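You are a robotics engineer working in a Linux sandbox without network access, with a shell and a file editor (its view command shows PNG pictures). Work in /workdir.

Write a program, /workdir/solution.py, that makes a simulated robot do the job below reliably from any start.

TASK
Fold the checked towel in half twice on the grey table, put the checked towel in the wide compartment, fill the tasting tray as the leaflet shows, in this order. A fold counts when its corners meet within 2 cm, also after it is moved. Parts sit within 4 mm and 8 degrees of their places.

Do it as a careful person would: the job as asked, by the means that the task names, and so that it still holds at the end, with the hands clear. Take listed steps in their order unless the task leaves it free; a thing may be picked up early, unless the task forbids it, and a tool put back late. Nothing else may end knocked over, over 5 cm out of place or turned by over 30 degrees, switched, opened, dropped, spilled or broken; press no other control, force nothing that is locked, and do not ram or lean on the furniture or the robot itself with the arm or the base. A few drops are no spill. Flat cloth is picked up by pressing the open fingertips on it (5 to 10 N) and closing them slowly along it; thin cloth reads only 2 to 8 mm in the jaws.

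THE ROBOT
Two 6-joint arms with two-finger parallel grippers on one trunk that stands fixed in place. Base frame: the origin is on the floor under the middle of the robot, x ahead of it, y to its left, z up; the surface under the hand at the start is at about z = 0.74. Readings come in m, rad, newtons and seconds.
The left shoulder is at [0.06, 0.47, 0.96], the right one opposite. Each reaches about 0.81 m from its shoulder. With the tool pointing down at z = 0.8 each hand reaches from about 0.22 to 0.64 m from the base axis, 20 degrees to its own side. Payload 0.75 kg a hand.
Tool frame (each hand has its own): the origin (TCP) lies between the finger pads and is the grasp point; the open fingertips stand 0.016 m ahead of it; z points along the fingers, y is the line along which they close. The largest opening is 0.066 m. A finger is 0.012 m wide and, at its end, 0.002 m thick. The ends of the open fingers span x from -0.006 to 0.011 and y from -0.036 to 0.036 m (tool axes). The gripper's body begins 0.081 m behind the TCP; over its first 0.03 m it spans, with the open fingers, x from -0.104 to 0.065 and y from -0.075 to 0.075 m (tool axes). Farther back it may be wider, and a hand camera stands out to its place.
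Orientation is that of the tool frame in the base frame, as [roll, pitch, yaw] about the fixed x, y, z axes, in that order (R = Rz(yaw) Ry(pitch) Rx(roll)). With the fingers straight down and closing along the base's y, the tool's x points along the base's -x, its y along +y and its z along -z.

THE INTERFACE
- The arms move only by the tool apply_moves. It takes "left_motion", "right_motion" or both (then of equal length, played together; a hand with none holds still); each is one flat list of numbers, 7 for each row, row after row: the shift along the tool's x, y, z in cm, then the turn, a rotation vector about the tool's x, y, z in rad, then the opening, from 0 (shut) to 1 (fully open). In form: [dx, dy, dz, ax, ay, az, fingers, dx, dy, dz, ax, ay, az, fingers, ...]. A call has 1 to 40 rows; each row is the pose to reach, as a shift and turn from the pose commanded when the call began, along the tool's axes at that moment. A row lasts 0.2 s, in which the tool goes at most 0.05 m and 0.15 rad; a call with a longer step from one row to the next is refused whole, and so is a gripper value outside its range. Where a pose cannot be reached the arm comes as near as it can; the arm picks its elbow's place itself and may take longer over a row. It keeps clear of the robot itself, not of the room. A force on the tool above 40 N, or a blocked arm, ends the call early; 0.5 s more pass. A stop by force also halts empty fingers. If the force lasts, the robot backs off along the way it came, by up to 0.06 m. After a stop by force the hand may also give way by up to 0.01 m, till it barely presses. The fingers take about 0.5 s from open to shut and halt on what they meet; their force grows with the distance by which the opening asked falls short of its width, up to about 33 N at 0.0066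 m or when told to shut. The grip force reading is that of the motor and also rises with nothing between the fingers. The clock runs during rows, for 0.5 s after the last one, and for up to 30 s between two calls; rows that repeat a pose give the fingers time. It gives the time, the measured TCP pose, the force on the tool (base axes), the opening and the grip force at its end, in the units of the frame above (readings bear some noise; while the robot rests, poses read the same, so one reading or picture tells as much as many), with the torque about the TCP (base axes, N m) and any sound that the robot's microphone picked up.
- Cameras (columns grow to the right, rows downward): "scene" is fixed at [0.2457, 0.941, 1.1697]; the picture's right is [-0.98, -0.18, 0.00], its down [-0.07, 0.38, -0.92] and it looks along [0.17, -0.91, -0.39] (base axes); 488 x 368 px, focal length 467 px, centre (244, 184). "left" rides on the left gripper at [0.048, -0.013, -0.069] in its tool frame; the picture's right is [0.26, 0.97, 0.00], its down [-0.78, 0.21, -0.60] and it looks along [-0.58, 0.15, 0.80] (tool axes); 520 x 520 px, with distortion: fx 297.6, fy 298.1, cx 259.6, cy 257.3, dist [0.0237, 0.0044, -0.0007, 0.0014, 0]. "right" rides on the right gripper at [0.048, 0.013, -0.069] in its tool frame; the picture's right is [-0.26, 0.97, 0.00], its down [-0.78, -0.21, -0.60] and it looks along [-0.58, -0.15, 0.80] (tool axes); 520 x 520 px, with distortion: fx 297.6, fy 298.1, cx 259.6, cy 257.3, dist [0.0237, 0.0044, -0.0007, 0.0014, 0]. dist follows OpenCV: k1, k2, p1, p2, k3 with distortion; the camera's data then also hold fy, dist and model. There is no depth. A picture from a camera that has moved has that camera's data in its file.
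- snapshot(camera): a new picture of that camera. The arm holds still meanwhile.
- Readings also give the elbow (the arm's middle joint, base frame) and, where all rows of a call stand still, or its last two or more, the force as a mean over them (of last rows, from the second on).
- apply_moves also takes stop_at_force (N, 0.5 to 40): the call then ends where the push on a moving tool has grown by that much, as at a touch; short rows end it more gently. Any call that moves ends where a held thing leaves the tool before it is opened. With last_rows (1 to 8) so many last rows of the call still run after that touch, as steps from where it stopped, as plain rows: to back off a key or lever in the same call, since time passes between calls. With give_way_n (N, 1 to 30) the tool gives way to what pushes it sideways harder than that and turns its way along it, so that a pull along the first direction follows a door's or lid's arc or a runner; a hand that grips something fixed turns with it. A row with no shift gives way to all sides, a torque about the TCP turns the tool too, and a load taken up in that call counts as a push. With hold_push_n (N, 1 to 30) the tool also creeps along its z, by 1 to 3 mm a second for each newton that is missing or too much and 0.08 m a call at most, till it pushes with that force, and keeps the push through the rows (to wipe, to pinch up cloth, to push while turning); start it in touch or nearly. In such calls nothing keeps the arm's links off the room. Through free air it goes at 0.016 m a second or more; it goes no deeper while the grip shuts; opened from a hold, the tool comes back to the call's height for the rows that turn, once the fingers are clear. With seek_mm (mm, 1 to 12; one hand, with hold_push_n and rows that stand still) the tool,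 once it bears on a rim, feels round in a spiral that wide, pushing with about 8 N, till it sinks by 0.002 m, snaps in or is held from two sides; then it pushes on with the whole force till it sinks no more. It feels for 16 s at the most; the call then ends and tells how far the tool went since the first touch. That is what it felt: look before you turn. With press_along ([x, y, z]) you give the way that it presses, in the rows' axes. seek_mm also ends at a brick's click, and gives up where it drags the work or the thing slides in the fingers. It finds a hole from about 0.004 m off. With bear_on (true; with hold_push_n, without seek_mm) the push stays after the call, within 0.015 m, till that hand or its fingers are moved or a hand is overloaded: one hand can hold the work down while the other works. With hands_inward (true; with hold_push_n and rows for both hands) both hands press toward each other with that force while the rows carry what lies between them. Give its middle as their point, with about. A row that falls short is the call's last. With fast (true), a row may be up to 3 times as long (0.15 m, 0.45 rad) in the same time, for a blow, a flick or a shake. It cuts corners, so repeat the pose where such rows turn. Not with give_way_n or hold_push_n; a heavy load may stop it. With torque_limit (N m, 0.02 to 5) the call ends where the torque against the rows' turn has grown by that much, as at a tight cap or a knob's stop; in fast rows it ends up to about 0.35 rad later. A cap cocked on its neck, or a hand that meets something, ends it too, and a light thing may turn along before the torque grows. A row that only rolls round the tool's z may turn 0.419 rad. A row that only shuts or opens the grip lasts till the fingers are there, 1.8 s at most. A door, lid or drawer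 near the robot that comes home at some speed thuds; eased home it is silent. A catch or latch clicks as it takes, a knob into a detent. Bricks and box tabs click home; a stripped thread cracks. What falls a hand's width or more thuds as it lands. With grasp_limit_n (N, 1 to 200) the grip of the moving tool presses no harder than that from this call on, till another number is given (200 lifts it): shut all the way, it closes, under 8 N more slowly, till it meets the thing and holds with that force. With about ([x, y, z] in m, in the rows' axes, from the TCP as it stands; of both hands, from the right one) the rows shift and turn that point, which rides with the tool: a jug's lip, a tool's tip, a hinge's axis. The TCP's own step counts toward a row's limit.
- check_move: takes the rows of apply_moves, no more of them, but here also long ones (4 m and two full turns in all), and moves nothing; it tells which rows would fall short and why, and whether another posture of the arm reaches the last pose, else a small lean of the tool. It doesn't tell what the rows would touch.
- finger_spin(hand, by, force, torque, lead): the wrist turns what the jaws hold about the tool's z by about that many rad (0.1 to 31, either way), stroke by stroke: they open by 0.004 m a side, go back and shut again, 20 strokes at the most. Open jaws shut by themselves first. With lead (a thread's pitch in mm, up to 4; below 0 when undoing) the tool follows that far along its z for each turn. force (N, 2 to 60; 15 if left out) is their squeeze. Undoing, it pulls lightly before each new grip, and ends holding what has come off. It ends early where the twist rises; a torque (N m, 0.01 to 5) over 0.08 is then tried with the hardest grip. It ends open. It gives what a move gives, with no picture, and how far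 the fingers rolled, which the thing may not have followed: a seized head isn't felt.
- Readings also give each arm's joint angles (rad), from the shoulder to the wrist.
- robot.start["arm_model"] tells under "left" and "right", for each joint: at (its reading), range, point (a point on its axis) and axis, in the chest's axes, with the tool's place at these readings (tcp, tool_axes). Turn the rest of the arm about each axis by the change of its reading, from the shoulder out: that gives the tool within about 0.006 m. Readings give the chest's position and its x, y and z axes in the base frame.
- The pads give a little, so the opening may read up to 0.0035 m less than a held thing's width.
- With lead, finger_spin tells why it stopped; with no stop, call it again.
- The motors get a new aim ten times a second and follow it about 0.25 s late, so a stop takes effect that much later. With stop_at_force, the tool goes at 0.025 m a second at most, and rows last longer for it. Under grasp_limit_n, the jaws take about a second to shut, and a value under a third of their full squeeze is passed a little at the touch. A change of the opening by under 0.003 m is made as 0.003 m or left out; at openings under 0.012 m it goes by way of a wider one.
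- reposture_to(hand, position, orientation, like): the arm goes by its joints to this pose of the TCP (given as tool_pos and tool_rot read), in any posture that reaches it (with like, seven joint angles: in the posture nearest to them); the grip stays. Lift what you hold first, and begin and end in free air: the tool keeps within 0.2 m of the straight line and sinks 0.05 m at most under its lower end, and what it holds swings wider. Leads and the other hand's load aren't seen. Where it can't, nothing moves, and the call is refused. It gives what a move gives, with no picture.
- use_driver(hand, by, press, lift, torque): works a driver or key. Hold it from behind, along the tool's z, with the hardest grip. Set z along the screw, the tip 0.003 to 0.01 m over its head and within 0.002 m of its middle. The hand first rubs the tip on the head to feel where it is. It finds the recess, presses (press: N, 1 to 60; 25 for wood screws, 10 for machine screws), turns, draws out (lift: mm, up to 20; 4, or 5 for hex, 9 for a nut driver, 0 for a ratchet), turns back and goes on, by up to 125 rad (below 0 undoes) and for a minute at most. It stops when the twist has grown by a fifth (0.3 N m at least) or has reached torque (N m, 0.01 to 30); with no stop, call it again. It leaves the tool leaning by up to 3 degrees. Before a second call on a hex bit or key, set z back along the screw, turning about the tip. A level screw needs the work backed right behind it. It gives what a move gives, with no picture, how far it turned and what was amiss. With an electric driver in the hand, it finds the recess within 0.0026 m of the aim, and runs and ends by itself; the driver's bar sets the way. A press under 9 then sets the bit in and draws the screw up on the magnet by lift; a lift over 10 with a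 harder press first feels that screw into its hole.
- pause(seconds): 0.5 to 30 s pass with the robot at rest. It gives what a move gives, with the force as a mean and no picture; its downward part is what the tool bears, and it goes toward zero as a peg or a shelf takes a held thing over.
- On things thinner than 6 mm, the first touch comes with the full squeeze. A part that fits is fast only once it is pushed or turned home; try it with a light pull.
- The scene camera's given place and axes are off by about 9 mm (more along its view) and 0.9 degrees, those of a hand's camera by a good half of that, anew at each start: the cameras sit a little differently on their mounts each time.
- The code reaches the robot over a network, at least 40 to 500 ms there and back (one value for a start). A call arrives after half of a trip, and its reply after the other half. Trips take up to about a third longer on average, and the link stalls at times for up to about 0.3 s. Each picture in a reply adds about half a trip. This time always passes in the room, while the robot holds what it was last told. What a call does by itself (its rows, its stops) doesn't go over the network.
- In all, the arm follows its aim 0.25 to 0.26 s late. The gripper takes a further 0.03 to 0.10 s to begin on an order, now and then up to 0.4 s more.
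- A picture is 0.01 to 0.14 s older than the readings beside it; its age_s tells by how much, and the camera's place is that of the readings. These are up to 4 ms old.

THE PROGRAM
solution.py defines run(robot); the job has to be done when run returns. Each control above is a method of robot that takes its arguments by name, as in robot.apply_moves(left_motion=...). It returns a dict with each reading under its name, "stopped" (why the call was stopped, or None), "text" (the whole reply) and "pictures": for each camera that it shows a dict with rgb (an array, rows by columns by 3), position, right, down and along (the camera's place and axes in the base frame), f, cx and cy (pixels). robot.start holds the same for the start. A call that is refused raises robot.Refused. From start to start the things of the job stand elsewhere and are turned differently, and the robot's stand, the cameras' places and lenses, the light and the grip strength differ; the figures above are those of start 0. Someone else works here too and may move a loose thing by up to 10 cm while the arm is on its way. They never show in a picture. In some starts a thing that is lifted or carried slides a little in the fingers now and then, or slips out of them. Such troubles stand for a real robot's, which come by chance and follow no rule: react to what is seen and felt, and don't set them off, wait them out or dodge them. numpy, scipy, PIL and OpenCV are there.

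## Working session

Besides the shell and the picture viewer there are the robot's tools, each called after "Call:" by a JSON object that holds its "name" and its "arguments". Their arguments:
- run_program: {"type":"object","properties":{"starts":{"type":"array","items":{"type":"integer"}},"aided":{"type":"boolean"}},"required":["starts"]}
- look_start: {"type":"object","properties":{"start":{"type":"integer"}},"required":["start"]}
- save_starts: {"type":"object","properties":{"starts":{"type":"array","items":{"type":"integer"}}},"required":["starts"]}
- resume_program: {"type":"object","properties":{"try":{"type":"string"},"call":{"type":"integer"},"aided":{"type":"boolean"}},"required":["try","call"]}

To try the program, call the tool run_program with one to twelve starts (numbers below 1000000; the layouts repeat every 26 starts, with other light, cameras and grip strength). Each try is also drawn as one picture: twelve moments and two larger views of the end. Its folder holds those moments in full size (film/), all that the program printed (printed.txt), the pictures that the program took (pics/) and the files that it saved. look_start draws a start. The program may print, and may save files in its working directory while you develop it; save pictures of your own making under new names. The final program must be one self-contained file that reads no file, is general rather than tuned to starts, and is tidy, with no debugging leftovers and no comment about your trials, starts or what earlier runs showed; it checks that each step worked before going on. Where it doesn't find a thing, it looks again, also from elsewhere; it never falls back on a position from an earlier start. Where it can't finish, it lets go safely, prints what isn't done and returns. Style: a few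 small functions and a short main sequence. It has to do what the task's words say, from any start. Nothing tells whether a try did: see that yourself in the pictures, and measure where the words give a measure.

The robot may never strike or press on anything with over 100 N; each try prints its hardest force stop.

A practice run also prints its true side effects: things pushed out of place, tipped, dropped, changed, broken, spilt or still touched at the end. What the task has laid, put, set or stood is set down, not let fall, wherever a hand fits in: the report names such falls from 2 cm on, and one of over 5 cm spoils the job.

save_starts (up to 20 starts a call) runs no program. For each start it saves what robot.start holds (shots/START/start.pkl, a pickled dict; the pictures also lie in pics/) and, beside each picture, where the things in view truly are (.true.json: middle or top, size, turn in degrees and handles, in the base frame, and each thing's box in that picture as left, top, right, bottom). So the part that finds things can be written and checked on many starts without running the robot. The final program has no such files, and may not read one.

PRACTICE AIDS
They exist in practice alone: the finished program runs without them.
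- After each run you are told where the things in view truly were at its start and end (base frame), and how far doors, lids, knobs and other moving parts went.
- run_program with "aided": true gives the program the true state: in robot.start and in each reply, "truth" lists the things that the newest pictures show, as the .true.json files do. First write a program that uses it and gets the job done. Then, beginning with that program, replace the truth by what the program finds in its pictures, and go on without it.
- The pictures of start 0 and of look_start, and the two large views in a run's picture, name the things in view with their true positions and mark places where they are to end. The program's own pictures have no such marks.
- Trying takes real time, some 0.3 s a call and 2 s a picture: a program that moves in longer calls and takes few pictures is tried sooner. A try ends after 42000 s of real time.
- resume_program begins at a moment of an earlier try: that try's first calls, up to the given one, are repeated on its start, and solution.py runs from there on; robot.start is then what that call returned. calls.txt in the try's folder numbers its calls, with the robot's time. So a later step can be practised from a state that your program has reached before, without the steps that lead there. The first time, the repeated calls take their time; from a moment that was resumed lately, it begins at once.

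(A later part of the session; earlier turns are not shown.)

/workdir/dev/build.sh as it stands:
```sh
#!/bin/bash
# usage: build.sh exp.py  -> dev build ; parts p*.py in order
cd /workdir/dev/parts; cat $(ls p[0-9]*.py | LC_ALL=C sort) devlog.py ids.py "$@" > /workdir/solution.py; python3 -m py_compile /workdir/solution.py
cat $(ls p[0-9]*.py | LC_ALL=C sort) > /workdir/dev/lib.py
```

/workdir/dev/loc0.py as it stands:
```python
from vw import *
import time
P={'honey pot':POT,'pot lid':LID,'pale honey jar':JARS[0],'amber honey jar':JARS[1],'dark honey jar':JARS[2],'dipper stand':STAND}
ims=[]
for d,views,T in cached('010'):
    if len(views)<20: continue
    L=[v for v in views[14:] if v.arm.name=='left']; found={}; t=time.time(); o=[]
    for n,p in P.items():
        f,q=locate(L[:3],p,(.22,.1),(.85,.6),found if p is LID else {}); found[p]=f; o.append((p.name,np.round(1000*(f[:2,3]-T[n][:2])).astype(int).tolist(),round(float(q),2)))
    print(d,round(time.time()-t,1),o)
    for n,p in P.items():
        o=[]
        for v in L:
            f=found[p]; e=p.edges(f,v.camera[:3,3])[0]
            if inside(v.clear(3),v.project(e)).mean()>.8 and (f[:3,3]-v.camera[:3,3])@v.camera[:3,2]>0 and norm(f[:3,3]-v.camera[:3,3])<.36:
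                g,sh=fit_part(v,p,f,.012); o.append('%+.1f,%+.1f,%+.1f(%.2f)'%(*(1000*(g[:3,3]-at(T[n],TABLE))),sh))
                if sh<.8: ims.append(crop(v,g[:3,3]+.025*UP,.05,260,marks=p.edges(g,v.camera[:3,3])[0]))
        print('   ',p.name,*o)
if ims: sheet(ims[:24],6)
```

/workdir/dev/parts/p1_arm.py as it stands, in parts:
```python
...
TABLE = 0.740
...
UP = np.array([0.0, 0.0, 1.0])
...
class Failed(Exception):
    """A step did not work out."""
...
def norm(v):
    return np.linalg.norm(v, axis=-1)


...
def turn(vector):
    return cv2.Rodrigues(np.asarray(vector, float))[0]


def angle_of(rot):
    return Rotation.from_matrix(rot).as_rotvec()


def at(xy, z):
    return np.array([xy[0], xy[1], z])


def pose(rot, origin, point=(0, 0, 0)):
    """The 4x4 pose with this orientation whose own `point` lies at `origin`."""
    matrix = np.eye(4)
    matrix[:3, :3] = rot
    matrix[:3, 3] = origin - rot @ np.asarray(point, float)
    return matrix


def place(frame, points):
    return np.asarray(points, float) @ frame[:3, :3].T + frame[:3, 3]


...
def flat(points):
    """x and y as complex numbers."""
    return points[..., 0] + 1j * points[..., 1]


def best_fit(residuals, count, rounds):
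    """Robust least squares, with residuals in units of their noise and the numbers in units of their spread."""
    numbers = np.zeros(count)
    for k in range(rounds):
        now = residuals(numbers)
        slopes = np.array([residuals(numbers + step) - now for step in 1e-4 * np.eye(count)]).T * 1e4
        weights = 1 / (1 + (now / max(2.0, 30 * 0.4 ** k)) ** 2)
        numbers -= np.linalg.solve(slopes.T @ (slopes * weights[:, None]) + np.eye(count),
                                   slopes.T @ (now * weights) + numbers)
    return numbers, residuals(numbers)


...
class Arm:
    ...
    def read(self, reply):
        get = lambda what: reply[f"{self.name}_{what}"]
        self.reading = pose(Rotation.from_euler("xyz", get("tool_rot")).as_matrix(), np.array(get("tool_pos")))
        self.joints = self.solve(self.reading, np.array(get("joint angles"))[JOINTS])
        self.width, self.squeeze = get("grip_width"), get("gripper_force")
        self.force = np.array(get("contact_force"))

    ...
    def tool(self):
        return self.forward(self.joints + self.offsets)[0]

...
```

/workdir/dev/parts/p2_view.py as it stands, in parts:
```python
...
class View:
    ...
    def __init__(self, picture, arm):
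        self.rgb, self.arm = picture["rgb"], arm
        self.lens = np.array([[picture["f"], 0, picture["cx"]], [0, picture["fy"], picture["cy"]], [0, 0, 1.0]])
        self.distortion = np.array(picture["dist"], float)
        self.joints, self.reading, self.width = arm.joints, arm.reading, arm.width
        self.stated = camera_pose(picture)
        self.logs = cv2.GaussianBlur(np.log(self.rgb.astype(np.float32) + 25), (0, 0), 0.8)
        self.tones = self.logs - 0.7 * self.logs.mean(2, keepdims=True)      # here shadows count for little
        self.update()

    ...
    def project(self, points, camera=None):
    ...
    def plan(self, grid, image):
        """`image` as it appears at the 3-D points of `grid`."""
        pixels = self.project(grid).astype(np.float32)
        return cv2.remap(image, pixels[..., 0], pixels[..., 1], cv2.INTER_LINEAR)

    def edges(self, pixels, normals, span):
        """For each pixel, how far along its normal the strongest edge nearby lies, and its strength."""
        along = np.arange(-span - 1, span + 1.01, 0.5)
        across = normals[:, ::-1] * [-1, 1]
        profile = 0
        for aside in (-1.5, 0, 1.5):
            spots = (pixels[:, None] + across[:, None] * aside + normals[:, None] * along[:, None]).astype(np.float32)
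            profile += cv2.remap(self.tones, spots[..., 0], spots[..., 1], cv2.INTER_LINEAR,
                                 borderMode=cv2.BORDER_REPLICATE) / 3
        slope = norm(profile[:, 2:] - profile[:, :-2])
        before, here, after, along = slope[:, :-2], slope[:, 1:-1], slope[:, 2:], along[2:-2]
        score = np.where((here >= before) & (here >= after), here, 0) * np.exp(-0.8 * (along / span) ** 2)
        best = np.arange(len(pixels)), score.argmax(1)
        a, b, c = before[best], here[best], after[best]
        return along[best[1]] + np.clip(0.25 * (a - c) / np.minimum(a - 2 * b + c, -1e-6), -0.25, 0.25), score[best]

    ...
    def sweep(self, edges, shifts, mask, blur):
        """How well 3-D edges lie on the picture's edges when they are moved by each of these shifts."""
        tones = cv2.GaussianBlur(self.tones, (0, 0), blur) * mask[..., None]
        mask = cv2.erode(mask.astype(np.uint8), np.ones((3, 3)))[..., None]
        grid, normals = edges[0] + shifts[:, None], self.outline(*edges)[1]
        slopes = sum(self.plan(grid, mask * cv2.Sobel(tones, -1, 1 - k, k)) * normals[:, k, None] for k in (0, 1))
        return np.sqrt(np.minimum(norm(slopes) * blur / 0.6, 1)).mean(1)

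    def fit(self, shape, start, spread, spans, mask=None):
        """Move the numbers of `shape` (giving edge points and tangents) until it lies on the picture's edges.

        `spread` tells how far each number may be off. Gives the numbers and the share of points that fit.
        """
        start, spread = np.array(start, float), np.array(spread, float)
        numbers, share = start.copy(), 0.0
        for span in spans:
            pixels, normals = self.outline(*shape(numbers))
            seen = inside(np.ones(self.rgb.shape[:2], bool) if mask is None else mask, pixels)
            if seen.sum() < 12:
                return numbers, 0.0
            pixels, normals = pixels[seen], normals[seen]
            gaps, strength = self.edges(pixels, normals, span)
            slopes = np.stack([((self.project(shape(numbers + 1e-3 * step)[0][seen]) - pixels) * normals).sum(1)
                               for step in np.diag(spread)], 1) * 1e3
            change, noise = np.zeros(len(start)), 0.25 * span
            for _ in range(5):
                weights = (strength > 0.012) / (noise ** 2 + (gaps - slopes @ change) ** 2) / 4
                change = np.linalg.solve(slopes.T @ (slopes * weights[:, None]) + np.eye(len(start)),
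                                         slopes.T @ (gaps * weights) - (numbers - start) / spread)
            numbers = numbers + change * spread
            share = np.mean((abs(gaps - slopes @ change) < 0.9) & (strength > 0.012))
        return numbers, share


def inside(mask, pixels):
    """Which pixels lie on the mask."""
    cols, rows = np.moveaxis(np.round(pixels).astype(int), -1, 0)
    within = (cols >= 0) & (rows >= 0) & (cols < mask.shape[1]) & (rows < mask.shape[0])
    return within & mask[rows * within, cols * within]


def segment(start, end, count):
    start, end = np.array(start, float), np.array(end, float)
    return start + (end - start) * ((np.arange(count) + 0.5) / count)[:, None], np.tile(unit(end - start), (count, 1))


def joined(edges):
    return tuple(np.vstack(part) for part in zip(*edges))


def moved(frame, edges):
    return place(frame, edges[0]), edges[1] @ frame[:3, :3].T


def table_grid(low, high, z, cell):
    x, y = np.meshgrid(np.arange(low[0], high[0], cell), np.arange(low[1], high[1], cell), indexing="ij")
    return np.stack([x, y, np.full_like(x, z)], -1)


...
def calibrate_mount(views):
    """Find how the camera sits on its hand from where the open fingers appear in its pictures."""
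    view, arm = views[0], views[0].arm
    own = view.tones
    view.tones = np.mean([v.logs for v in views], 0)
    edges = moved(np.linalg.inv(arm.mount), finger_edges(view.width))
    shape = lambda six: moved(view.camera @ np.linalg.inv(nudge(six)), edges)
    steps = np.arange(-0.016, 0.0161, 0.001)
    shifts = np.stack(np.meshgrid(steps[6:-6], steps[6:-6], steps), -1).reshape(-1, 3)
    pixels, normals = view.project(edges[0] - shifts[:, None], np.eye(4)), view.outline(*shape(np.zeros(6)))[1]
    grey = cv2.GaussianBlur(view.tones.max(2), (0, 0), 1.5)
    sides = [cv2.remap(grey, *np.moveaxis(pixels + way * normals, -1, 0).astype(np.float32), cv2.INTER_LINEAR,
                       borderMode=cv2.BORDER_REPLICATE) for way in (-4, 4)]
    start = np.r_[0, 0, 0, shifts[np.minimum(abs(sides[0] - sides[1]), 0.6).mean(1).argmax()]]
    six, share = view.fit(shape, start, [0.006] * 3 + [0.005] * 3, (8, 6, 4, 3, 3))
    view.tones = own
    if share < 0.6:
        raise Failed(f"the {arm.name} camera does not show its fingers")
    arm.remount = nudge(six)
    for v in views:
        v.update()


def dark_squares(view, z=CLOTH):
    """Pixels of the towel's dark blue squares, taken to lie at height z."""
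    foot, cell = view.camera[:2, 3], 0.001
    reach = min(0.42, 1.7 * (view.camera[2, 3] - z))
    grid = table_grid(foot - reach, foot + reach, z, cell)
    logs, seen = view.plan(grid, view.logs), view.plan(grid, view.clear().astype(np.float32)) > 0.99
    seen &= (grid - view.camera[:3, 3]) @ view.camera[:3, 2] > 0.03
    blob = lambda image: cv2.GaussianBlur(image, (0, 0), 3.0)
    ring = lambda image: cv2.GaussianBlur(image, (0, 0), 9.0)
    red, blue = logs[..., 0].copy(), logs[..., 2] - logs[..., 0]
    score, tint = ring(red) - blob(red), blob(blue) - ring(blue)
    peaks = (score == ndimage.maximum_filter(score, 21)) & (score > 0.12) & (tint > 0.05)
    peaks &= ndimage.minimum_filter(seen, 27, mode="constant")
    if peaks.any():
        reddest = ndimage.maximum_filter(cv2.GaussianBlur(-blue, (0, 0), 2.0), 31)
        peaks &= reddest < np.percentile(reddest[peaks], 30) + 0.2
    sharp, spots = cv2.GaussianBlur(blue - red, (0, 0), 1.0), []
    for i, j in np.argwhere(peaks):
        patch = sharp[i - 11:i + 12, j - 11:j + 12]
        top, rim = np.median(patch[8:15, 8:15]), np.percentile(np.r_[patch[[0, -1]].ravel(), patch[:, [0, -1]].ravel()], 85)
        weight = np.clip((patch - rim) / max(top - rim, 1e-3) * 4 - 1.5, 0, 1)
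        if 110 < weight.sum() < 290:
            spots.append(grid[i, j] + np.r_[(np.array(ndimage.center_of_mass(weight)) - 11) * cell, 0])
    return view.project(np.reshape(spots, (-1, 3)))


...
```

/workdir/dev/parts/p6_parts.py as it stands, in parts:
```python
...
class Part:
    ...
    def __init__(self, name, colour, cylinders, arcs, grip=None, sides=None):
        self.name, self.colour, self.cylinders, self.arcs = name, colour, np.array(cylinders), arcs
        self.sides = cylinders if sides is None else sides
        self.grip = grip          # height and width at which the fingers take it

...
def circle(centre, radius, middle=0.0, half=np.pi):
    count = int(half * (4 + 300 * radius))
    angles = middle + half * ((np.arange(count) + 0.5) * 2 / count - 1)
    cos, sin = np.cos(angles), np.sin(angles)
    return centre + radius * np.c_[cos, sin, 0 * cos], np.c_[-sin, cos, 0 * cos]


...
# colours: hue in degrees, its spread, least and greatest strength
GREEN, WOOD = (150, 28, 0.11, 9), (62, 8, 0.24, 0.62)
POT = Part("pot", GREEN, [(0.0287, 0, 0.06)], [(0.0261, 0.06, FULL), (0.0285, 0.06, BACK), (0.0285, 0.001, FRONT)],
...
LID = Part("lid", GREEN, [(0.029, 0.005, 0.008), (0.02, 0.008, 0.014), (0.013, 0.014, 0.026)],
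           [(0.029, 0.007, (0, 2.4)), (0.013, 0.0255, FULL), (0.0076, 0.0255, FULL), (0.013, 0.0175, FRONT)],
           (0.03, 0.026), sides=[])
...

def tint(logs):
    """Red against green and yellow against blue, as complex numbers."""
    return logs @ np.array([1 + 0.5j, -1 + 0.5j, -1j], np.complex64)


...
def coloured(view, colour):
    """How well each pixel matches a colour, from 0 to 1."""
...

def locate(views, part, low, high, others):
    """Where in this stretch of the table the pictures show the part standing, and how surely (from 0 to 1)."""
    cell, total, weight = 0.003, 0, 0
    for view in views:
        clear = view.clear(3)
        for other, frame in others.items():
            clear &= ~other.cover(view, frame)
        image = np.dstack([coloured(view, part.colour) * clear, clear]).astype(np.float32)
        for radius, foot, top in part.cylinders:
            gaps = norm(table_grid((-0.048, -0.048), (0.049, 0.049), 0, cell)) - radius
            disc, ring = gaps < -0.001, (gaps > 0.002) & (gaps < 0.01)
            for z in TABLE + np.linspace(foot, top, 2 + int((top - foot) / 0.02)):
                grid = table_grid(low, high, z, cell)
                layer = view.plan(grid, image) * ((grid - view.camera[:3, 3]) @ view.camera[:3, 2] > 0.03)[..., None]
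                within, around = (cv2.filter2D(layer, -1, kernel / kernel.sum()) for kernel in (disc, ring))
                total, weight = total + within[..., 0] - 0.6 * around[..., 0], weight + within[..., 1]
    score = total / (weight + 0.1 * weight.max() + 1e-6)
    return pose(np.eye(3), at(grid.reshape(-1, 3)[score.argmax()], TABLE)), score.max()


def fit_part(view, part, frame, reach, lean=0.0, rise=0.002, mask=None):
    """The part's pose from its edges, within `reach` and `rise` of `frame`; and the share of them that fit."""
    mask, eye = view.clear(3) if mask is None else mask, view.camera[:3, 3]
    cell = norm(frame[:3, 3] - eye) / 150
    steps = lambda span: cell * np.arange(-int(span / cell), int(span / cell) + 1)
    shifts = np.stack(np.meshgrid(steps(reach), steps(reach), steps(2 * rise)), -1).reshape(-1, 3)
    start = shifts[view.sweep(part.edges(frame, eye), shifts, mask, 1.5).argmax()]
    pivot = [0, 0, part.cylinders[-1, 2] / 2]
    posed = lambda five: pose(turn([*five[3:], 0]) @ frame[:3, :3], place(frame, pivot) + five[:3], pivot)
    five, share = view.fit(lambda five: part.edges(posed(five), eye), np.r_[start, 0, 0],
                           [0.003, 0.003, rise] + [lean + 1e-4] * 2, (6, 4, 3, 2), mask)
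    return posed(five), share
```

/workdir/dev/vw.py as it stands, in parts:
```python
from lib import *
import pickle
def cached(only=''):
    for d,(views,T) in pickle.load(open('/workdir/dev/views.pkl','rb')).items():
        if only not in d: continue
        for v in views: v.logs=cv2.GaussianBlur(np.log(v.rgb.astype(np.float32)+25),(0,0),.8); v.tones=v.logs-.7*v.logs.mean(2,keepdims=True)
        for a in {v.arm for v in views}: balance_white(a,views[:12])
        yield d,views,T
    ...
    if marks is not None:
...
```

```bash
cd /workdir/dev; python3 - <<'E'
p='parts/p2_view.py'; s=open(p).read()
s=s.replace('''        self.tones = self.logs - 0.7 * self.logs.mean(2, keepdims=True)      # here shadows count for little
''','')
s=s.replace("profile += cv2.remap(self.tones, spots","profile += cv2.remap(self.logs, spots")
s=s.replace("(strength > 0.012)","(strength > 0.02)")
s=s.replace('''    own = view.tones
    view.tones = np.mean''','''    own = view.logs
    view.logs = np.mean''').replace("cv2.GaussianBlur(view.tones.max(2)","cv2.GaussianBlur(view.logs.max(2)").replace("    view.tones = own\n","    view.logs = own\n")
s=s.replace("tones = cv2.GaussianBlur(self.tones, (0, 0), blur) * mask[..., None]","tones = cv2.GaussianBlur(self.logs - 0.6 * self.logs.mean(2, keepdims=True), (0, 0), blur)")
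s=s.replace("        mask = cv2.erode(mask.astype(np.uint8), np.ones((3, 3)))[..., None]\n","").replace("self.plan(grid, mask * cv2.Sobel","self.plan(grid, mask[..., None] * cv2.Sobel")
open(p,'w').write(s)
p='parts/p6_parts.py'; s=open(p).read()
s=s.replace("GREEN, WOOD = (150, 28, 0.11, 9)","GREEN, WOOD = (160, 38, 0.075, 9)")
s=s.replace("steps(2 * rise))","steps(2 * rise - 0.003))").replace("np.arange(-int(span / cell), int(span / cell) + 1)","np.arange(-int(max(span, 0) / cell), int(max(span, 0) / cell) + 1)").replace("rise=0.002","rise=0.0015")
open(p,'w').write(s)
E
./build.sh cloth5.py exp16.py; python3 loc0.py
```

```text
010_start0 1.6 [('pot', [-259, 146], 0.56), ('lid', [271, -136], 0.43), ('pale jar', [5, 1], 0.74), ('amber jar', [2, -1], 0.59), ('dark jar', [10, 1], 0.61), ("dipper's stand", [7, -5], 0.58)]
    pot -254.4,+140.6,-0.2(0.35) -272.7,+158.2,-0.7(0.29) -260.3,+146.1,+0.2(0.17)
    lid +281.0,-148.5,-0.0(0.34)
    pale jar +4.8,+0.3,+0.2(0.95) +5.4,+0.4,+0.4(0.72) +4.8,+1.1,+1.0(0.84)
    amber jar +3.4,-2.3,-0.3(0.69) +4.3,-1.0,+0.7(0.77) +4.7,-0.1,-0.3(0.79)
    dark jar +7.4,-2.3,+0.5(0.79) +8.6,-1.8,-0.7(0.60) +7.6,-3.4,+1.4(0.74)
    dipper's stand +4.9,-3.8,+0.1(0.84) +4.9,-3.5,+0.5(0.91)
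010_start1 1.5 [('pot', [5, -1], 0.56), ('lid', [11, 15], 0.48), ('pale jar', [4, 0], 0.72), ('amber jar', [7, -3], 0.6), ('dark jar', [2, 1], 0.69), ("dipper's stand", [5, -3], 0.55)]
    pot +5.2,-2.4,+0.2(0.89)
    lid +4.1,+3.0,-0.1(0.55) +1.2,+3.3,-0.6(0.37) +6.4,+8.7,-0.1(0.26)
    pale jar +2.8,+0.5,+0.9(0.85) +2.2,+0.6,+2.2(0.95) +2.3,+0.6,+2.0(0.82)
    amber jar
    dark jar +1.4,+0.7,-1.0(0.66) +3.9,-0.1,-0.5(0.60) +2.7,+2.2,+1.6(0.71)
    dipper's stand +1.7,-2.0,+1.0(0.95) +1.1,-1.7,+0.3(0.92)
010_start10 1.6 [('pot', [-2, -2], 0.64), ('lid', [15, 1], 0.49), ('pale jar', [0, -2], 0.72), ('amber jar', [0, -2], 0.74), ('dark jar', [0, 0], 0.61), ("dipper's stand", [5, -3], 0.56)]
    pot -0.1,-0.1,-0.7(0.78) +1.0,-1.0,-0.4(0.82)
    lid +1.5,+1.5,-0.3(0.46) +1.9,+3.0,-0.1(0.39) -0.1,-0.8,+0.5(0.72) -0.1,-1.5,+0.8(0.70) +1.7,-2.7,+0.4(0.60)
    pale jar -1.4,-1.5,+1.1(0.89) -1.9,-1.0,+1.9(0.89) -2.0,-1.1,+2.0(0.92) -2.3,-0.6,+2.5(0.92)
    amber jar -1.5,-0.8,-0.0(0.79)
    dark jar -0.6,-1.6,+1.8(0.84)
    dipper's stand -0.2,-0.3,+0.9(0.97)
010_start4 1.6 [('pot', [6, -2], 0.65), ('lid', [11, 13], 0.53), ('pale jar', [8, 0], 0.75), ('amber jar', [5, 1], 0.69), ('dark jar', [7, 8], 0.63), ("dipper's stand", [10, -10], 0.57)]
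    pot +7.1,+0.4,-1.2(0.57) +8.2,-1.0,+0.9(0.66) +9.3,-1.0,-0.7(0.55) +12.0,-0.5,+0.1(0.58) +13.1,-0.2,-0.8(0.68)
    lid +7.1,+2.7,-0.1(0.52) +15.2,+2.5,+0.0(0.31) +6.0,+4.2,+0.3(0.40) +9.1,+1.7,-0.9(0.39)
    pale jar +7.0,-0.1,+1.1(0.74) +7.7,-0.5,+0.6(0.81) +6.0,+0.4,+2.2(0.82) +7.7,+0.9,+1.1(0.53)
    amber jar +3.8,-0.3,-0.1(0.60) +5.4,+1.1,+0.6(0.74)
    dark jar +6.1,+3.4,-0.9(0.85) +6.6,+3.0,+1.1(0.81)
    dipper's stand +3.7,-4.5,+0.0(0.23)
010_start7 1.4 [('pot', [-2, -1], 0.56), ('lid', [-1, -16], 0.55), ('pale jar', [1, 0], 0.6), ('amber jar', [0, -1], 0.66), ('dark jar', [1, 1], 0.67), ("dipper's stand", [1, 1], 0.61)]
    pot +1.9,-0.9,-3.1(0.56)
    lid -0.7,-5.6,+0.1(0.44) +0.5,-6.4,+0.2(0.44) +0.0,-6.6,-0.8(0.39)
    pale jar +0.9,-0.9,+0.8(0.92)
    amber jar +1.5,-0.9,-0.4(0.71) +1.4,+0.2,-0.7(0.73)
    dark jar +1.0,-0.6,-0.8(0.87) +1.4,+0.1,-1.1(0.69) +1.0,+0.6,-1.2(0.76) +1.0,-0.4,-1.9(0.77)
    dipper's stand +0.3,+0.0,-0.7(0.80)
010_start8 1.4 [('pot', [0, -3], 0.62), ('lid', [17, -2], 0.48), ('pale jar', [1, 0], 0.73), ('amber jar', [0, 1], 0.72), ('dark jar', [1, 7], 0.6), ("dipper's stand", [4, -2], 0.63)]
    pot +1.7,-1.3,-0.4(0.70)
    lid +3.2,-0.1,+0.1(0.30) +1.7,+3.4,-1.0(0.54) +3.0,-1.7,+0.2(0.37)
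    pale jar +0.2,-0.2,+0.6(0.84) +0.4,-0.6,+0.3(0.92) -0.4,-0.3,+2.2(0.97)
    amber jar +0.3,-0.3,+1.1(0.82) -0.1,+0.3,+0.4(0.81)
    dark jar -0.6,-0.8,+0.5(0.77)
    dipper's stand +0.4,-0.7,+0.6(0.91) -0.7,-0.1,+0.1(0.92)
```

View /workdir/dev/m.png

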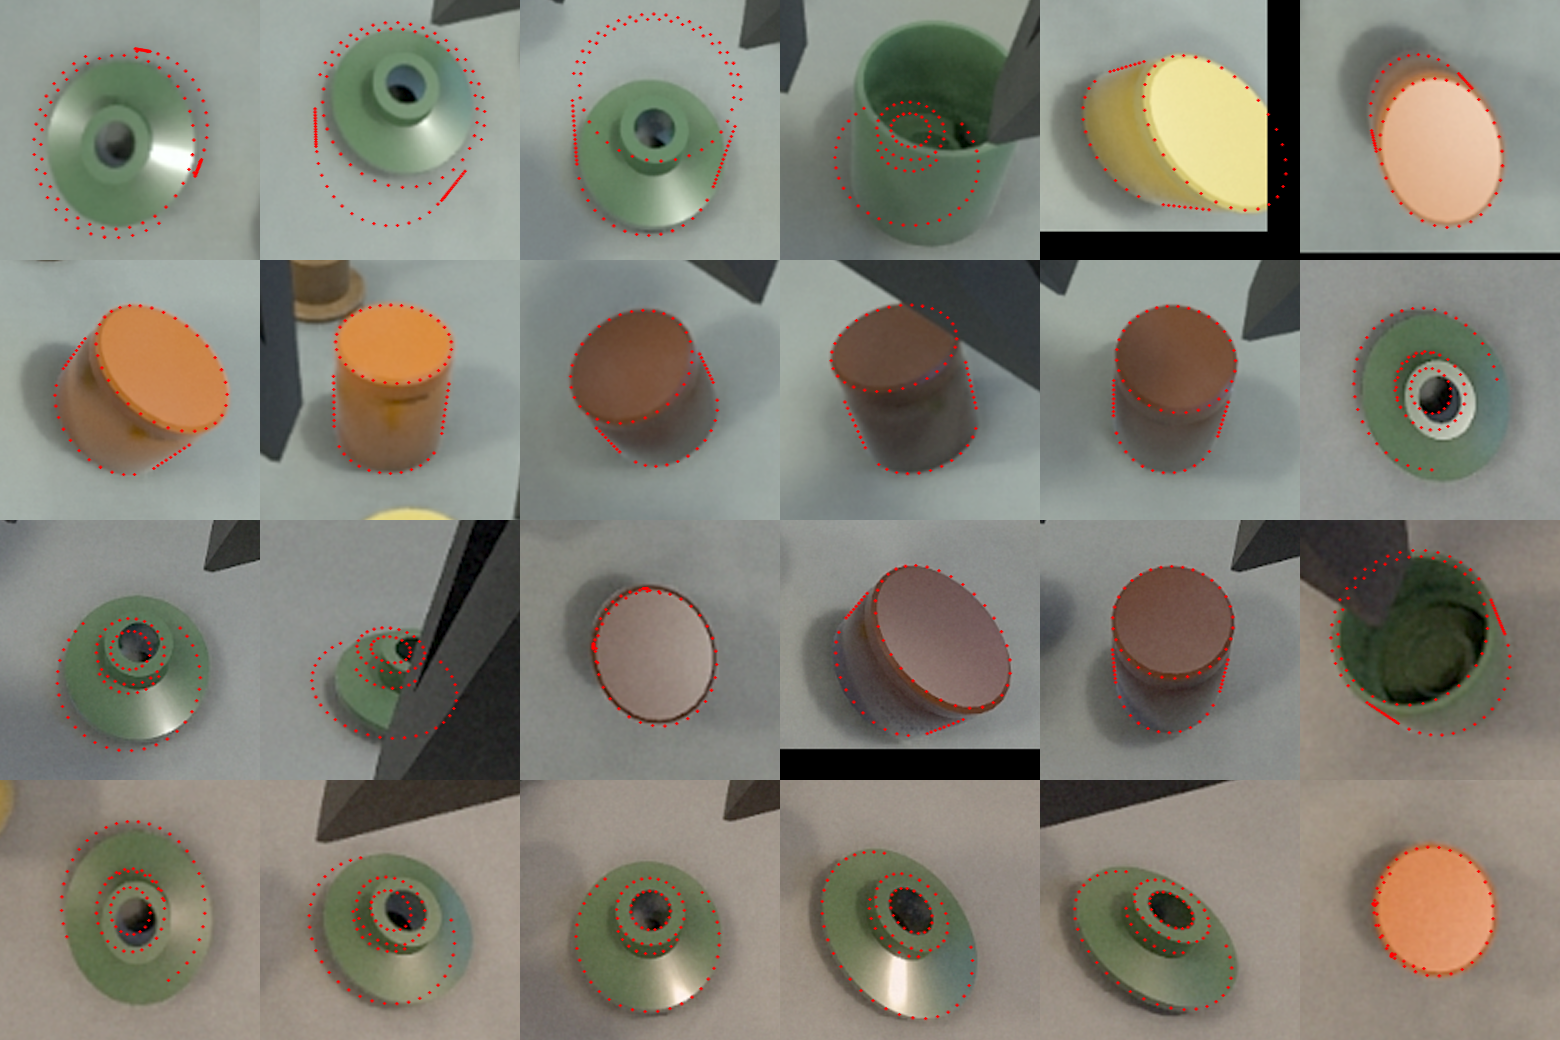

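```bash
cd /workdir/dev; python3 - <<'E'
p='parts/p6_parts.py'; s=open(p).read()
a=s.index("def locate("); b=s.index("def fit_part(")
s=s[:a]+'''def outline_scores(views, part, feet):
    """How well the part's colour fills its outline, and only that, if it stands on each of these places."""
    radii, heights = np.repeat(part.body[:, 0], 2), part.body[:, 1:].ravel()
    ways, total, weight = np.exp(2j * np.pi * np.arange(14) / 14), 0, 0
    for view in views:
        clear, eye = view.clear(3), view.camera[:3, 3]
        image = np.dstack([coloured(view, part.colour) * clear, clear]).astype(np.float32)
        scales = (eye[2] - TABLE) / (eye[2] - TABLE - heights)
        centres = flat(eye) + (feet[:, None] - flat(eye)) * scales
        outermost = ((centres[..., None] / ways).real + (radii * scales)[:, None]).argmax(1)
        rim = np.take_along_axis(centres, outermost, 1) + (radii * scales)[outermost] * ways
        middle = rim.mean(1, keepdims=True)
        grid = at_height(np.hstack([middle + size * (rim - middle) for size in (0.5, 0.85, 1.2)]), TABLE)
        seen = view.plan(grid, image) * ((grid - eye) @ view.camera[:3, 2] > 0.03)[..., None]
        seen = seen.reshape(len(feet), 3, -1, 2).mean(2)
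        total, weight = total + seen[..., 0], weight + seen[..., 1]
    return (total / (weight + 0.15)) @ [0.4, 0.6, -0.9]


def locate(views, parts, low, high):
    """Those of the parts that the pictures show standing on this stretch of the table, with their poses."""
    feet = flat(table_grid(low, high, TABLE, 0.005)).ravel()
    scores, found = {part: outline_scores(views, part, feet) for part in parts}, {}
    while scores:
        part = max(scores, key=lambda p: scores[p].max())
        own = scores.pop(part)
        if own.max() > SURE:
            found[part] = pose(np.eye(3), at_height(feet[own.argmax()], TABLE))
            scores = {other: score * (abs(feet - feet[own.argmax()]) > 0.04) for other, score in scores.items()}
    return found


'''+s[b:]
s=s.replace('''        self.grip = grip ''','''        self.body = self.cylinders[self.cylinders[:, 0] > 0.01]
        self.grip = grip ''')
s=s.replace('''def tint(logs)''','''SURE = 0.35               # least score of an outline that counts as found


def tint(logs)''').replace('0.58))]\n\n\nSURE','0.58))]\nSURE')
open(p,'w').write(s)
p='parts/p1_arm.py'; s=open(p).read()
s=s.replace('''def best_fit(''','''def at_height(places, z):
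    return np.stack([np.real(places), np.imag(places), np.full(np.shape(places), z)], -1)


def best_fit(''')
open(p,'w').write(s)
s=open('loc0.py').read()
s=s.replace('''    for n,p in P.items():
        f,q=locate(L[:3],p,(.22,.1),(.85,.6),found if p is LID else {}); found[p]=f; o.append((p.name,np.round(1000*(f[:2,3]-T[n][:2])).astype(int).tolist(),round(float(q),2)))
''','''    found=locate(L[:3],P.values(),(.22,.1),(.85,.6)); feet=flat(table_grid((.22,.1),(.85,.6),TABLE,.005)).ravel()
    for n,p in P.items():
        f=found[p]; sc=outline_scores(L[:3],p,feet); o.append((p.name,np.round(1000*(f[:2,3]-T[n][:2])).astype(int).tolist(),round(float(sc[abs(feet-flat(T[n]))<.02].max()),2),round(float(sc[abs(feet-flat(T[n]))>.05].max()),2)))
''').replace("f,.012)","f,.008)")
open('loc0.py','w').write(s)
E
./build.sh cloth5.py exp16.py; python3 loc0.py
```

```text
010_start0 4.4 [('pot', [0, -3], 0.86, 0.51), ('lid', [6, 0], 0.81, 0.69), ('pale jar', [5, 1], 0.9, 0.03), ('amber jar', [5, -2], 0.71, 0.36), ('dark jar', [11, 0], 0.8, 0.5), ("dipper's stand", [6, -2], 0.79, 0.25)]
    pot +9.4,-8.3,+0.6(0.46)
    lid +5.9,-2.2,+1.3(0.89) +5.9,-2.7,+0.2(0.78) +6.4,-2.5,+0.6(0.72)
    pale jar +4.8,+0.3,+0.2(0.95) +5.4,+0.4,+0.4(0.72) +4.8,+1.1,+1.0(0.84)
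    amber jar +3.4,-2.1,-0.3(0.65) +4.3,-1.0,+0.8(0.73) +4.7,-0.1,-0.2(0.77)
    dark jar +7.5,-2.3,+0.4(0.79) +7.6,-3.4,+1.4(0.74)
    dipper's stand +4.9,-3.8,+0.1(0.86) +4.9,-3.5,+0.5(0.91)
010_start1 4.0 [('pot', [6, 4], 0.82, 0.55), ('lid', [3, 0], 0.72, 0.54), ('pale jar', [2, -2], 0.88, 0.06), ('amber jar', [4, -2], 0.87, 0.29), ('dark jar', [1, 1], 0.86, 0.19), ("dipper's stand", [1, -2], 0.74, 0.38)]
    pot +5.2,-2.4,+0.2(0.89)
    lid +2.1,-1.0,+0.8(0.95) +3.5,-0.3,+0.3(0.73)
    pale jar +2.8,+0.5,+0.9(0.82) +2.2,+0.6,+2.2(0.94) +2.3,+0.6,+2.0(0.85)
    amber jar
    dark jar +1.3,+0.8,-1.1(0.68) +3.8,+0.1,-0.3(0.58) +3.1,+2.1,+1.1(0.63)
    dipper's stand +1.7,-2.0,+1.0(0.96) +0.6,-1.6,+0.5(0.89)
010_start10 4.3 [('pot', [0, -4], 0.88, 0.54), ('lid', [2, -4], 0.84, 0.63), ('pale jar', [-4, -3], 0.85, 0.05), ('amber jar', [-2, -2], 0.85, 0.3), ('dark jar', [-1, 2], 0.69, 0.28), ("dipper's stand", [4, -5], 0.79, 0.28)]
    pot -0.1,-0.1,-0.7(0.78) +1.0,-1.0,-0.4(0.83)
    lid -1.4,-1.6,+0.8(0.84) -0.7,-2.2,+0.1(0.82) -0.3,-0.8,+0.8(0.71) -0.4,-1.2,+1.4(0.68) +1.5,-2.5,+0.6(0.63)
    pale jar -1.3,-1.6,+1.2(0.87) -1.9,-1.0,+1.9(0.90) -2.0,-1.0,+1.9(0.90) -2.3,-0.6,+2.4(0.92)
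    amber jar -1.5,-0.7,+0.0(0.77)
    dark jar -0.6,-1.6,+1.8(0.84)
    dipper's stand -0.4,-0.2,+1.1(0.97)
010_start4 3.9 [('pot', [9, 3], 0.89, 0.56), ('lid', [6, -3], 0.89, 0.58), ('pale jar', [9, 0], 0.87, 0.04), ('amber jar', [6, -2], 0.73, 0.28), ('dark jar', [7, 4], 0.75, 0.41), ("dipper's stand", [9, -7], 0.77, 0.25)]
    pot +6.9,+0.3,-1.3(0.55) +8.3,-1.0,+0.8(0.64) +9.3,-1.0,-0.7(0.53) +12.1,-0.4,-0.0(0.60)
    lid +5.7,-1.2,+0.2(0.82) +7.9,-2.2,-0.3(0.61) +11.2,-2.6,+0.6(0.70)
    pale jar +7.0,-0.0,+1.1(0.73) +7.7,-0.6,+0.5(0.76) +5.9,+0.4,+2.2(0.85) +8.0,+0.9,+0.9(0.53)
    amber jar +3.8,-0.3,-0.0(0.64) +5.5,+1.0,+0.5(0.74)
    dark jar +6.2,+3.4,-1.0(0.85) +6.6,+2.9,+1.0(0.74)
    dipper's stand +3.6,-4.3,+0.2(0.25)
010_start7 4.7 [('pot', [-5, -1], 0.88, 0.55), ('lid', [2, -4], 0.84, 0.54), ('pale jar', [2, -2], 0.85, 0.07), ('amber jar', [1, 0], 0.83, 0.31), ('dark jar', [2, -2], 0.78, 0.13), ("dipper's stand", [0, -2], 0.76, 0.41)]
    pot +1.9,-0.9,-3.2(0.56)
    lid +0.9,-0.7,+0.6(0.70) +1.4,-0.7,-0.3(0.66) +1.5,-1.0,-1.1(0.67)
    pale jar +0.9,-0.9,+0.7(0.92)
    amber jar +1.5,-0.9,-0.4(0.74) +1.4,+0.2,-0.6(0.71)
    dark jar +1.0,-0.6,-0.8(0.87) +1.3,+0.1,-1.0(0.73) +1.1,+0.5,-1.4(0.74) +1.0,-0.4,-1.8(0.77)
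    dipper's stand +0.3,+0.0,-0.6(0.78)
010_start8 4.7 [('pot', [-1, -1], 0.93, 0.56), ('lid', [-1, 1], 0.79, 0.64), ('pale jar', [1, 0], 0.91, 0.05), ('amber jar', [3, 1], 0.84, 0.36), ('dark jar', [0, 4], 0.69, 0.12), ("dipper's stand", [1, -1], 0.78, 0.4)]
    pot +1.7,-1.3,-0.4(0.69)
    lid -0.6,-0.4,+0.4(0.80) +0.2,-1.2,+0.7(0.84) +0.4,-1.1,+0.2(0.71)
    pale jar +0.2,-0.2,+0.6(0.84) +0.4,-0.6,+0.3(0.92) -0.4,-0.3,+2.2(0.97)
    amber jar +0.3,-0.3,+1.1(0.84) +0.1,+0.1,+0.1(0.77)
    dark jar -0.6,-0.8,+0.5(0.76)
    dipper's stand +0.4,-0.7,+0.6(0.90) -0.7,-0.0,+0.1(0.91)
```

```bash
cd /workdir/dev; python3 - <<'E'
p='parts/p6_parts.py'; s=open(p).read()
a=s.index("def outline_scores("); b=s.index("def locate(")
s=s[:a]+'''def outline_scores(views, part, feet):
    """How well the part's colour fills its outline, and only that, if it stands on each of these places."""
    images = [np.dstack([coloured(view, part.colour), np.ones(view.rgb.shape[:2], np.float32)]) * view.clear(3)[..., None]
              for view in views]
    radii, heights = np.repeat(part.body[:, 0], 2), part.body[:, 1:].ravel()
    likely = sum(view.plan(at_height(feet[:, None], TABLE + heights.mean()) + [[0.008, 0, 0], [-0.008, 0, 0]], image)
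                 for view, image in zip(views, images))[..., 0].max(1) > 0.3
    scores, ways, total = np.zeros(len(feet)), np.exp(2j * np.pi * np.arange(14) / 14), 0
    for view, image in zip(views, images) if likely.any() else ():
        eye = view.camera[:3, 3]
        scales = (eye[2] - TABLE) / (eye[2] - TABLE - heights)
        centres = flat(eye) + (feet[likely, None] - flat(eye)) * scales
        outermost = ((centres[..., None] / ways).real + (radii * scales)[:, None]).argmax(1)
        rim = np.take_along_axis(centres, outermost, 1) + (radii * scales)[outermost] * ways
        middle = rim.mean(1, keepdims=True)
        grid = at_height(np.hstack([middle + size * (rim - middle) for size in (0.5, 0.85, 1.2)]), TABLE)
        total = total + view.plan(grid, image).reshape(len(grid), 3, -1, 2).mean(2)
        scores[likely] = (total[..., 0] / (total[..., 1] + 0.15)) @ [0.4, 0.6, -0.9]
    return scores


'''+s[b:]
s=s.replace("SURE = 0.35 ","SURE = 0.45 ")
open(p,'w').write(s)
p='parts/p2_view.py'; s=open(p).read()
s=s.replace('''        pixels = self.project(grid).astype(np.float32)
        return cv2.remap(image''','''        pixels = self.project(grid).astype(np.float32)
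        pixels[(grid - self.camera[:3, 3]) @ self.camera[:3, 2] < 0.02] = -9
        return cv2.remap(image''')
s=s.replace('''    seen &= (grid - view.camera[:3, 3]) @ view.camera[:3, 2] > 0.03
''','')
open(p,'w').write(s)
p='parts/p5_checks.py'; s=open(p).read()
s=s.replace('''        seen &= (grid - view.camera[:3, 3]) @ view.camera[:3, 2] > 0.03
''','')
open(p,'w').write(s)
E
cat > parts/p7_tray.py <<'E'


# ---------------------------------------------------------------- finding the tray

# The tray's frame lies on the table under its middle, with the row of holes along x on its left.
BLOCK, FLOOR, ROW = 0.023, 0.008, 0.1001     # heights of the block with the holes and of their floor; y of the row
HOLES = [(0.1058, 0.0301), (0.0408, 0.0233), (-0.0252, 0.0233), (-0.0911, 0.0233)]      # x and radius
LABELS = [0.008, -0.0582, -0.1243]           # x of the label before each jar's hole


def rectangle(low, high, z):
    corners = [at(corner, z) for corner in (low, (high[0], low[1]), high, (low[0], high[1]))]
    return [segment(one, other, int(norm(other - one) / 0.007)) for one, other in zip(corners, np.roll(corners, 1, 0))]


def tray_edges():
    edges = [circle([x, ROW, BLOCK], radius) for x, radius in HOLES] + rectangle((-0.145, 0.058), (0.145, 0.148), BLOCK)
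    for x in LABELS:
        edges += rectangle((x - 0.0075, ROW - 0.0371), (x + 0.0075, ROW + 0.0371), BLOCK)
    return joined(edges)


def fit_tray(view, tray, reach, mask=None, spread=0.003):
    """The tray's pose from the edges of its block, within `reach` of the one given; and the share that fit."""
    mask, edges = view.clear(3) if mask is None else mask, tray_edges()
    shifts = table_grid((-reach, -reach), (reach + 1e-4, reach + 1e-4), 0, 0.001).reshape(-1, 3)
    start = shifts[view.sweep(moved(tray, edges), shifts, mask, 2.0).argmax()]
    pivot = np.array([np.clip(place(np.linalg.inv(tray), view.tool[:3, 3])[0], -0.1, 0.1), ROW, BLOCK])
    posed = lambda six: pose(turn(six[:3]) @ tray[:3, :3], place(tray, pivot) + six[3:], pivot)
    six, share = view.fit(lambda six: moved(posed(six), edges), np.r_[0, 0, 0, start],
                          [spread, spread, 5 * spread, 0.003, 0.003, 0.002], (8, 6, 4, 3, 2), mask)
    return posed(six), share


def find_tray(views):
    """Search the table's right side for the tray."""
    wood = lambda view: coloured(view, (60, 22, 0.2, 9))
    grid = table_grid((0.1, -0.65), (0.85, 0.0), TABLE + BLOCK, 0.005)
    seen = [view.plan(grid, np.dstack([wood(view), np.ones_like(wood(view))]) * view.clear()[..., None]) for view in views]
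    vote = (2 * sum(seen)[..., 0] - sum(seen)[..., 1]) / (sum(seen)[..., 1] + 0.1)
    best = (-np.inf,)
    for yaw in np.radians(np.arange(-15, 16, 1.5)):
        own = table_grid((-0.18, -0.18), (0.181, 0.181), 0, 0.005) @ turn(yaw * UP)
        beyond = np.maximum(abs(own[..., 0]) - 0.145, own[..., 1] - 0.148)
        model = np.where(beyond < 0, 1.0, -1.0) * (own[..., 1] > 0.06) * (beyond < 0.025)
        score = cv2.filter2D(vote, -1, model, borderType=cv2.BORDER_CONSTANT)
        best = max(best, (score.max(), pose(turn(yaw * UP), at(grid.reshape(-1, 3)[score.argmax()], TABLE))),
                   key=lambda pair: pair[0])
    row = place(best[1], tray_edges()[0])
    shown = sorted(views, key=lambda view: -inside(view.clear(), view.project(row)).mean() / norm(view.camera[:3, 3] - row.mean(0)))
    tray, share = max((fit_tray(view, best[1], 0.012, spread=0.008) for view in shown[:3]), key=lambda pair: pair[1])
    if share < 0.55:
        raise Failed("the tray is not to be seen")
    return levelled(tray, [0, ROW, BLOCK])


def levelled(frame, point):
    """The pose set level on the table, with its `point` staying over the same place."""
    yaw = np.arctan2(frame[1, 0], frame[0, 0])
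    return pose(turn(yaw * UP), at(place(frame, point), TABLE + point[2]), point)
E
./build.sh cloth5.py exp16.py; cat > tray0.py <<'E'
from vw import *
import time,lib
ims=[]
for d,views,T in cached():
    R=[v for v in views if v.arm.name=='right']; t=time.time()
    try: tr=find_tray(R[:6])
    except Failed as e: print(d,e); continue
    o=[]
    for v in R:
        if inside(v.clear(),v.project(place(tr,tray_edges()[0]))).mean()>.6:
            g,sh=fit_tray(v,tr,.005); o.append('%+.1f,%+.1f,%+.1f(%.2f)'%(*(1000*(place(g,[0,ROW,BLOCK])-place(tr,[0,ROW,BLOCK]))),sh))
    print(d,round(time.time()-t,1),np.round(1000*(tr[:2,3]-T['tasting tray'][:2]),1),round(np.degrees(angle_of(tr[:3,:3])[2]),1),*o)
E
python3 tray0.py; python3 loc0.py | grep start
```

```text
010_start0 1.1 [-5.2 -2.1] -1.0 -0.0,-0.0,-1.2(0.95) -0.2,+0.4,-2.5(0.92) +0.1,+0.1,-0.9(0.89) +0.2,+0.6,-1.3(0.95) -0.3,-0.0,-1.3(0.95) +0.2,+0.3,-1.2(0.92)
010_start1 1.0 [-3.1 -0.9] -0.5 -0.4,-0.2,-0.3(0.95) -0.2,+0.1,-0.0(0.97) -0.0,-0.0,+0.4(0.98) +0.1,+0.1,+0.1(0.96) -0.3,-0.1,+0.1(0.97) -0.2,-0.2,-0.3(0.98)
010_start10 1.1 [ 2.2 -0.9] 0.3 -0.5,-0.3,-1.1(0.94) -0.2,-0.7,-0.5(0.96) +0.0,-0.0,-0.5(0.98) +0.0,+0.5,-0.7(0.97) -0.0,-0.1,-0.6(0.98) -0.3,-0.4,-0.3(0.91)
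010_start2 1.1 [-1.8  1.4] -0.5 -0.0,-1.0,+0.1(0.95) -0.1,-0.1,-0.2(0.93) -0.5,-0.7,-0.7(0.96) +0.0,+0.0,-0.5(0.95) +0.1,-1.1,-0.2(0.98)
010_start3 1.0 [-1.7  0.1] -0.4 -0.2,-0.0,-0.7(0.94) -0.2,-0.1,-0.9(0.93) -0.0,+0.0,-1.7(0.97) -0.1,-0.3,-0.8(0.92) +0.1,-0.4,-1.9(0.95)
010_start4 1.1 [-7.  1.] -1.1 +0.6,-0.4,-1.0(0.94) +0.0,-0.4,-1.0(0.97) -0.0,-0.0,-1.0(0.99) +0.4,+0.5,-1.1(0.96) +0.4,-0.5,-1.0(0.95) +0.5,-0.4,-1.3(0.99)
010_start7 1.1 [ 1.9 -0. ] 0.1 +0.4,-0.8,-2.1(0.94) +0.4,-0.4,-1.7(0.92) -0.1,+0.0,-2.5(0.95) +0.1,+0.4,-2.2(0.94) +0.4,-0.6,-2.4(0.94) -0.0,-0.7,-2.6(0.96)
010_start8 1.2 [1.8 0. ] 0.3 -0.3,-0.8,-1.7(0.95) -0.4,-0.6,-1.4(0.93) -0.4,-0.4,-1.9(0.92) -0.0,+0.0,-1.5(0.95) -0.2,-0.5,-1.7(0.97) +0.0,-0.5,-1.6(0.97)
012_start5 1.0 [ 2.3 -1.4] 0.3 -0.5,+0.2,+0.3(0.96) -0.6,+0.1,-0.1(0.90) +0.0,+0.0,-0.2(0.97)
012_start6 1.1 [ 2.3 -0.7] 0.2 +0.2,-0.3,-0.6(0.94) +0.3,-0.5,-1.7(0.97) -0.0,+0.0,-1.6(0.98) +0.0,-0.2,-1.1(0.96) +0.3,-0.5,-1.8(0.97)
020_start0 1.1 [-5.5 -1.8] -0.9 -0.0,-0.0,-0.6(0.95) -0.2,+0.0,-1.7(0.92) +0.1,+0.2,-0.3(0.90) -1.0,+1.1,-3.0(0.95) -0.3,-0.2,-0.4(0.95)
020_start1 1.0 [-2.4 -0.7] -0.4 -0.3,-0.3,-0.1(0.95) -0.2,+0.0,-0.0(0.97) -0.0,-0.0,+0.4(0.97) -0.2,+0.4,+0.6(0.96) -0.5,-0.1,+0.1(0.98)
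020_start10 1.0 [ 2.5 -1.1] 0.4 -0.1,-0.1,-1.5(0.94) +0.0,-0.4,-1.0(0.96) -0.0,+0.0,-0.3(0.99) +0.1,+0.4,-0.6(0.95) -0.0,-0.5,-0.9(0.95)
020_start11 1.0 [ 1.6 -0.6] 0.1 -0.5,+0.1,-1.0(0.92) -0.2,-0.1,-0.5(0.91) +0.0,+0.0,-1.0(0.96) +0.0,+0.5,-0.8(0.91) -0.1,-0.5,-0.7(0.91)
020_start12 1.1 [-1.  -0.3] -0.3 +0.4,-0.7,-1.9(0.95) +0.3,-0.5,-1.4(0.93) -0.1,+0.0,-2.1(0.97) +0.4,+0.6,-2.0(0.94) +0.6,-0.4,-1.9(0.97)
020_start16 0.9 [-1.2 -1.3] -0.3 -0.0,-0.0,-1.3(0.95) -0.1,+0.8,-2.1(0.93) -0.6,+0.5,-1.6(0.94) +0.0,+0.6,-1.6(0.96) +0.0,-0.1,-1.5(0.97)
020_start3 0.8 [-2.8 -0.1] -0.3 +0.4,+0.1,+0.9(0.94) -0.0,+0.0,+0.6(0.93) +0.6,-0.5,+0.3(0.93) +0.5,-0.2,-0.2(0.93) +0.1,-0.8,+0.4(0.96)
020_start4 0.8 [-7.4  1.3] -1.2 +0.4,-0.7,-0.8(0.95) +0.5,-0.1,-0.9(0.97) -0.1,-0.0,-0.5(1.00) +1.0,+0.3,-0.9(0.95) +0.2,-0.5,-1.1(0.96)
020_start7 0.8 [ 2.4 -0.1] 0.2 +0.5,-0.8,-1.9(0.95) +0.7,-0.3,-1.5(0.92) -0.1,+0.0,-2.2(0.97) +0.3,+0.5,-1.8(0.94) +0.3,-0.5,-1.8(0.94)
020_start8 0.8 [ 1.8 -0.2] 0.2 -0.2,-0.6,-1.5(0.94) -0.2,-0.5,-1.4(0.93) +0.0,-0.4,-1.6(0.94) -0.0,+0.0,-1.4(0.95) -0.1,-0.6,-1.6(0.98)
020_start9 0.8 [ 3.7 -0.3] 0.4 +0.1,+0.2,-0.4(0.93) +0.2,+0.2,-0.0(0.96) +0.5,+0.1,-0.2(0.96) +0.0,+0.0,-0.3(0.99) -0.5,+0.0,-0.3(0.96) -0.3,-0.6,-1.2(0.97)
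010_start0 1.1 [('pot', [0, -3], 0.86, 0.51), ('lid', [6, 0], 0.81, 0.69), ('pale jar', [5, 1], 0.9, 0.03), ('amber jar', [5, -2], 0.71, 0.36), ('dark jar', [11, 0], 0.8, 0.5), ("dipper's stand", [6, -2], 0.79, 0.19)]
010_start1 1.0 [('pot', [6, 4], 0.82, 0.55), ('lid', [3, 0], 0.72, 0.54), ('pale jar', [2, -2], 0.88, 0.06), ('amber jar', [4, -2], 0.87, 0.29), ('dark jar', [1, 1], 0.86, 0.11), ("dipper's stand", [1, -2], 0.74, 0.38)]
010_start10 0.9 [('pot', [0, -4], 0.88, 0.54), ('lid', [2, -4], 0.84, 0.63), ('pale jar', [-4, -3], 0.85, 0.04), ('amber jar', [-2, -2], 0.85, 0.3), ('dark jar', [-1, 2], 0.69, 0.28), ("dipper's stand", [4, -5], 0.79, 0.28)]
010_start4 0.9 [('pot', [9, 3], 0.89, 0.56), ('lid', [6, -3], 0.89, 0.58), ('pale jar', [9, 0], 0.87, 0.0), ('amber jar', [6, -2], 0.73, 0.28), ('dark jar', [7, 4], 0.75, 0.41), ("dipper's stand", [9, -7], 0.77, 0.25)]
010_start7 1.1 [('pot', [-5, -1], 0.88, 0.55), ('lid', [2, -4], 0.84, 0.54), ('pale jar', [2, -2], 0.85, 0.04), ('amber jar', [1, 0], 0.83, 0.31), ('dark jar', [2, -2], 0.78, 0.06), ("dipper's stand", [0, -2], 0.76, 0.41)]
010_start8 1.1 [('pot', [-1, -1], 0.93, 0.56), ('lid', [-1, 1], 0.79, 0.64), ('pale jar', [1, 0], 0.91, 0.02), ('amber jar', [3, 1], 0.84, 0.36), ('dark jar', [0, 4], 0.69, 0.12), ("dipper's stand", [1, -1], 0.78, 0.4)]
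```

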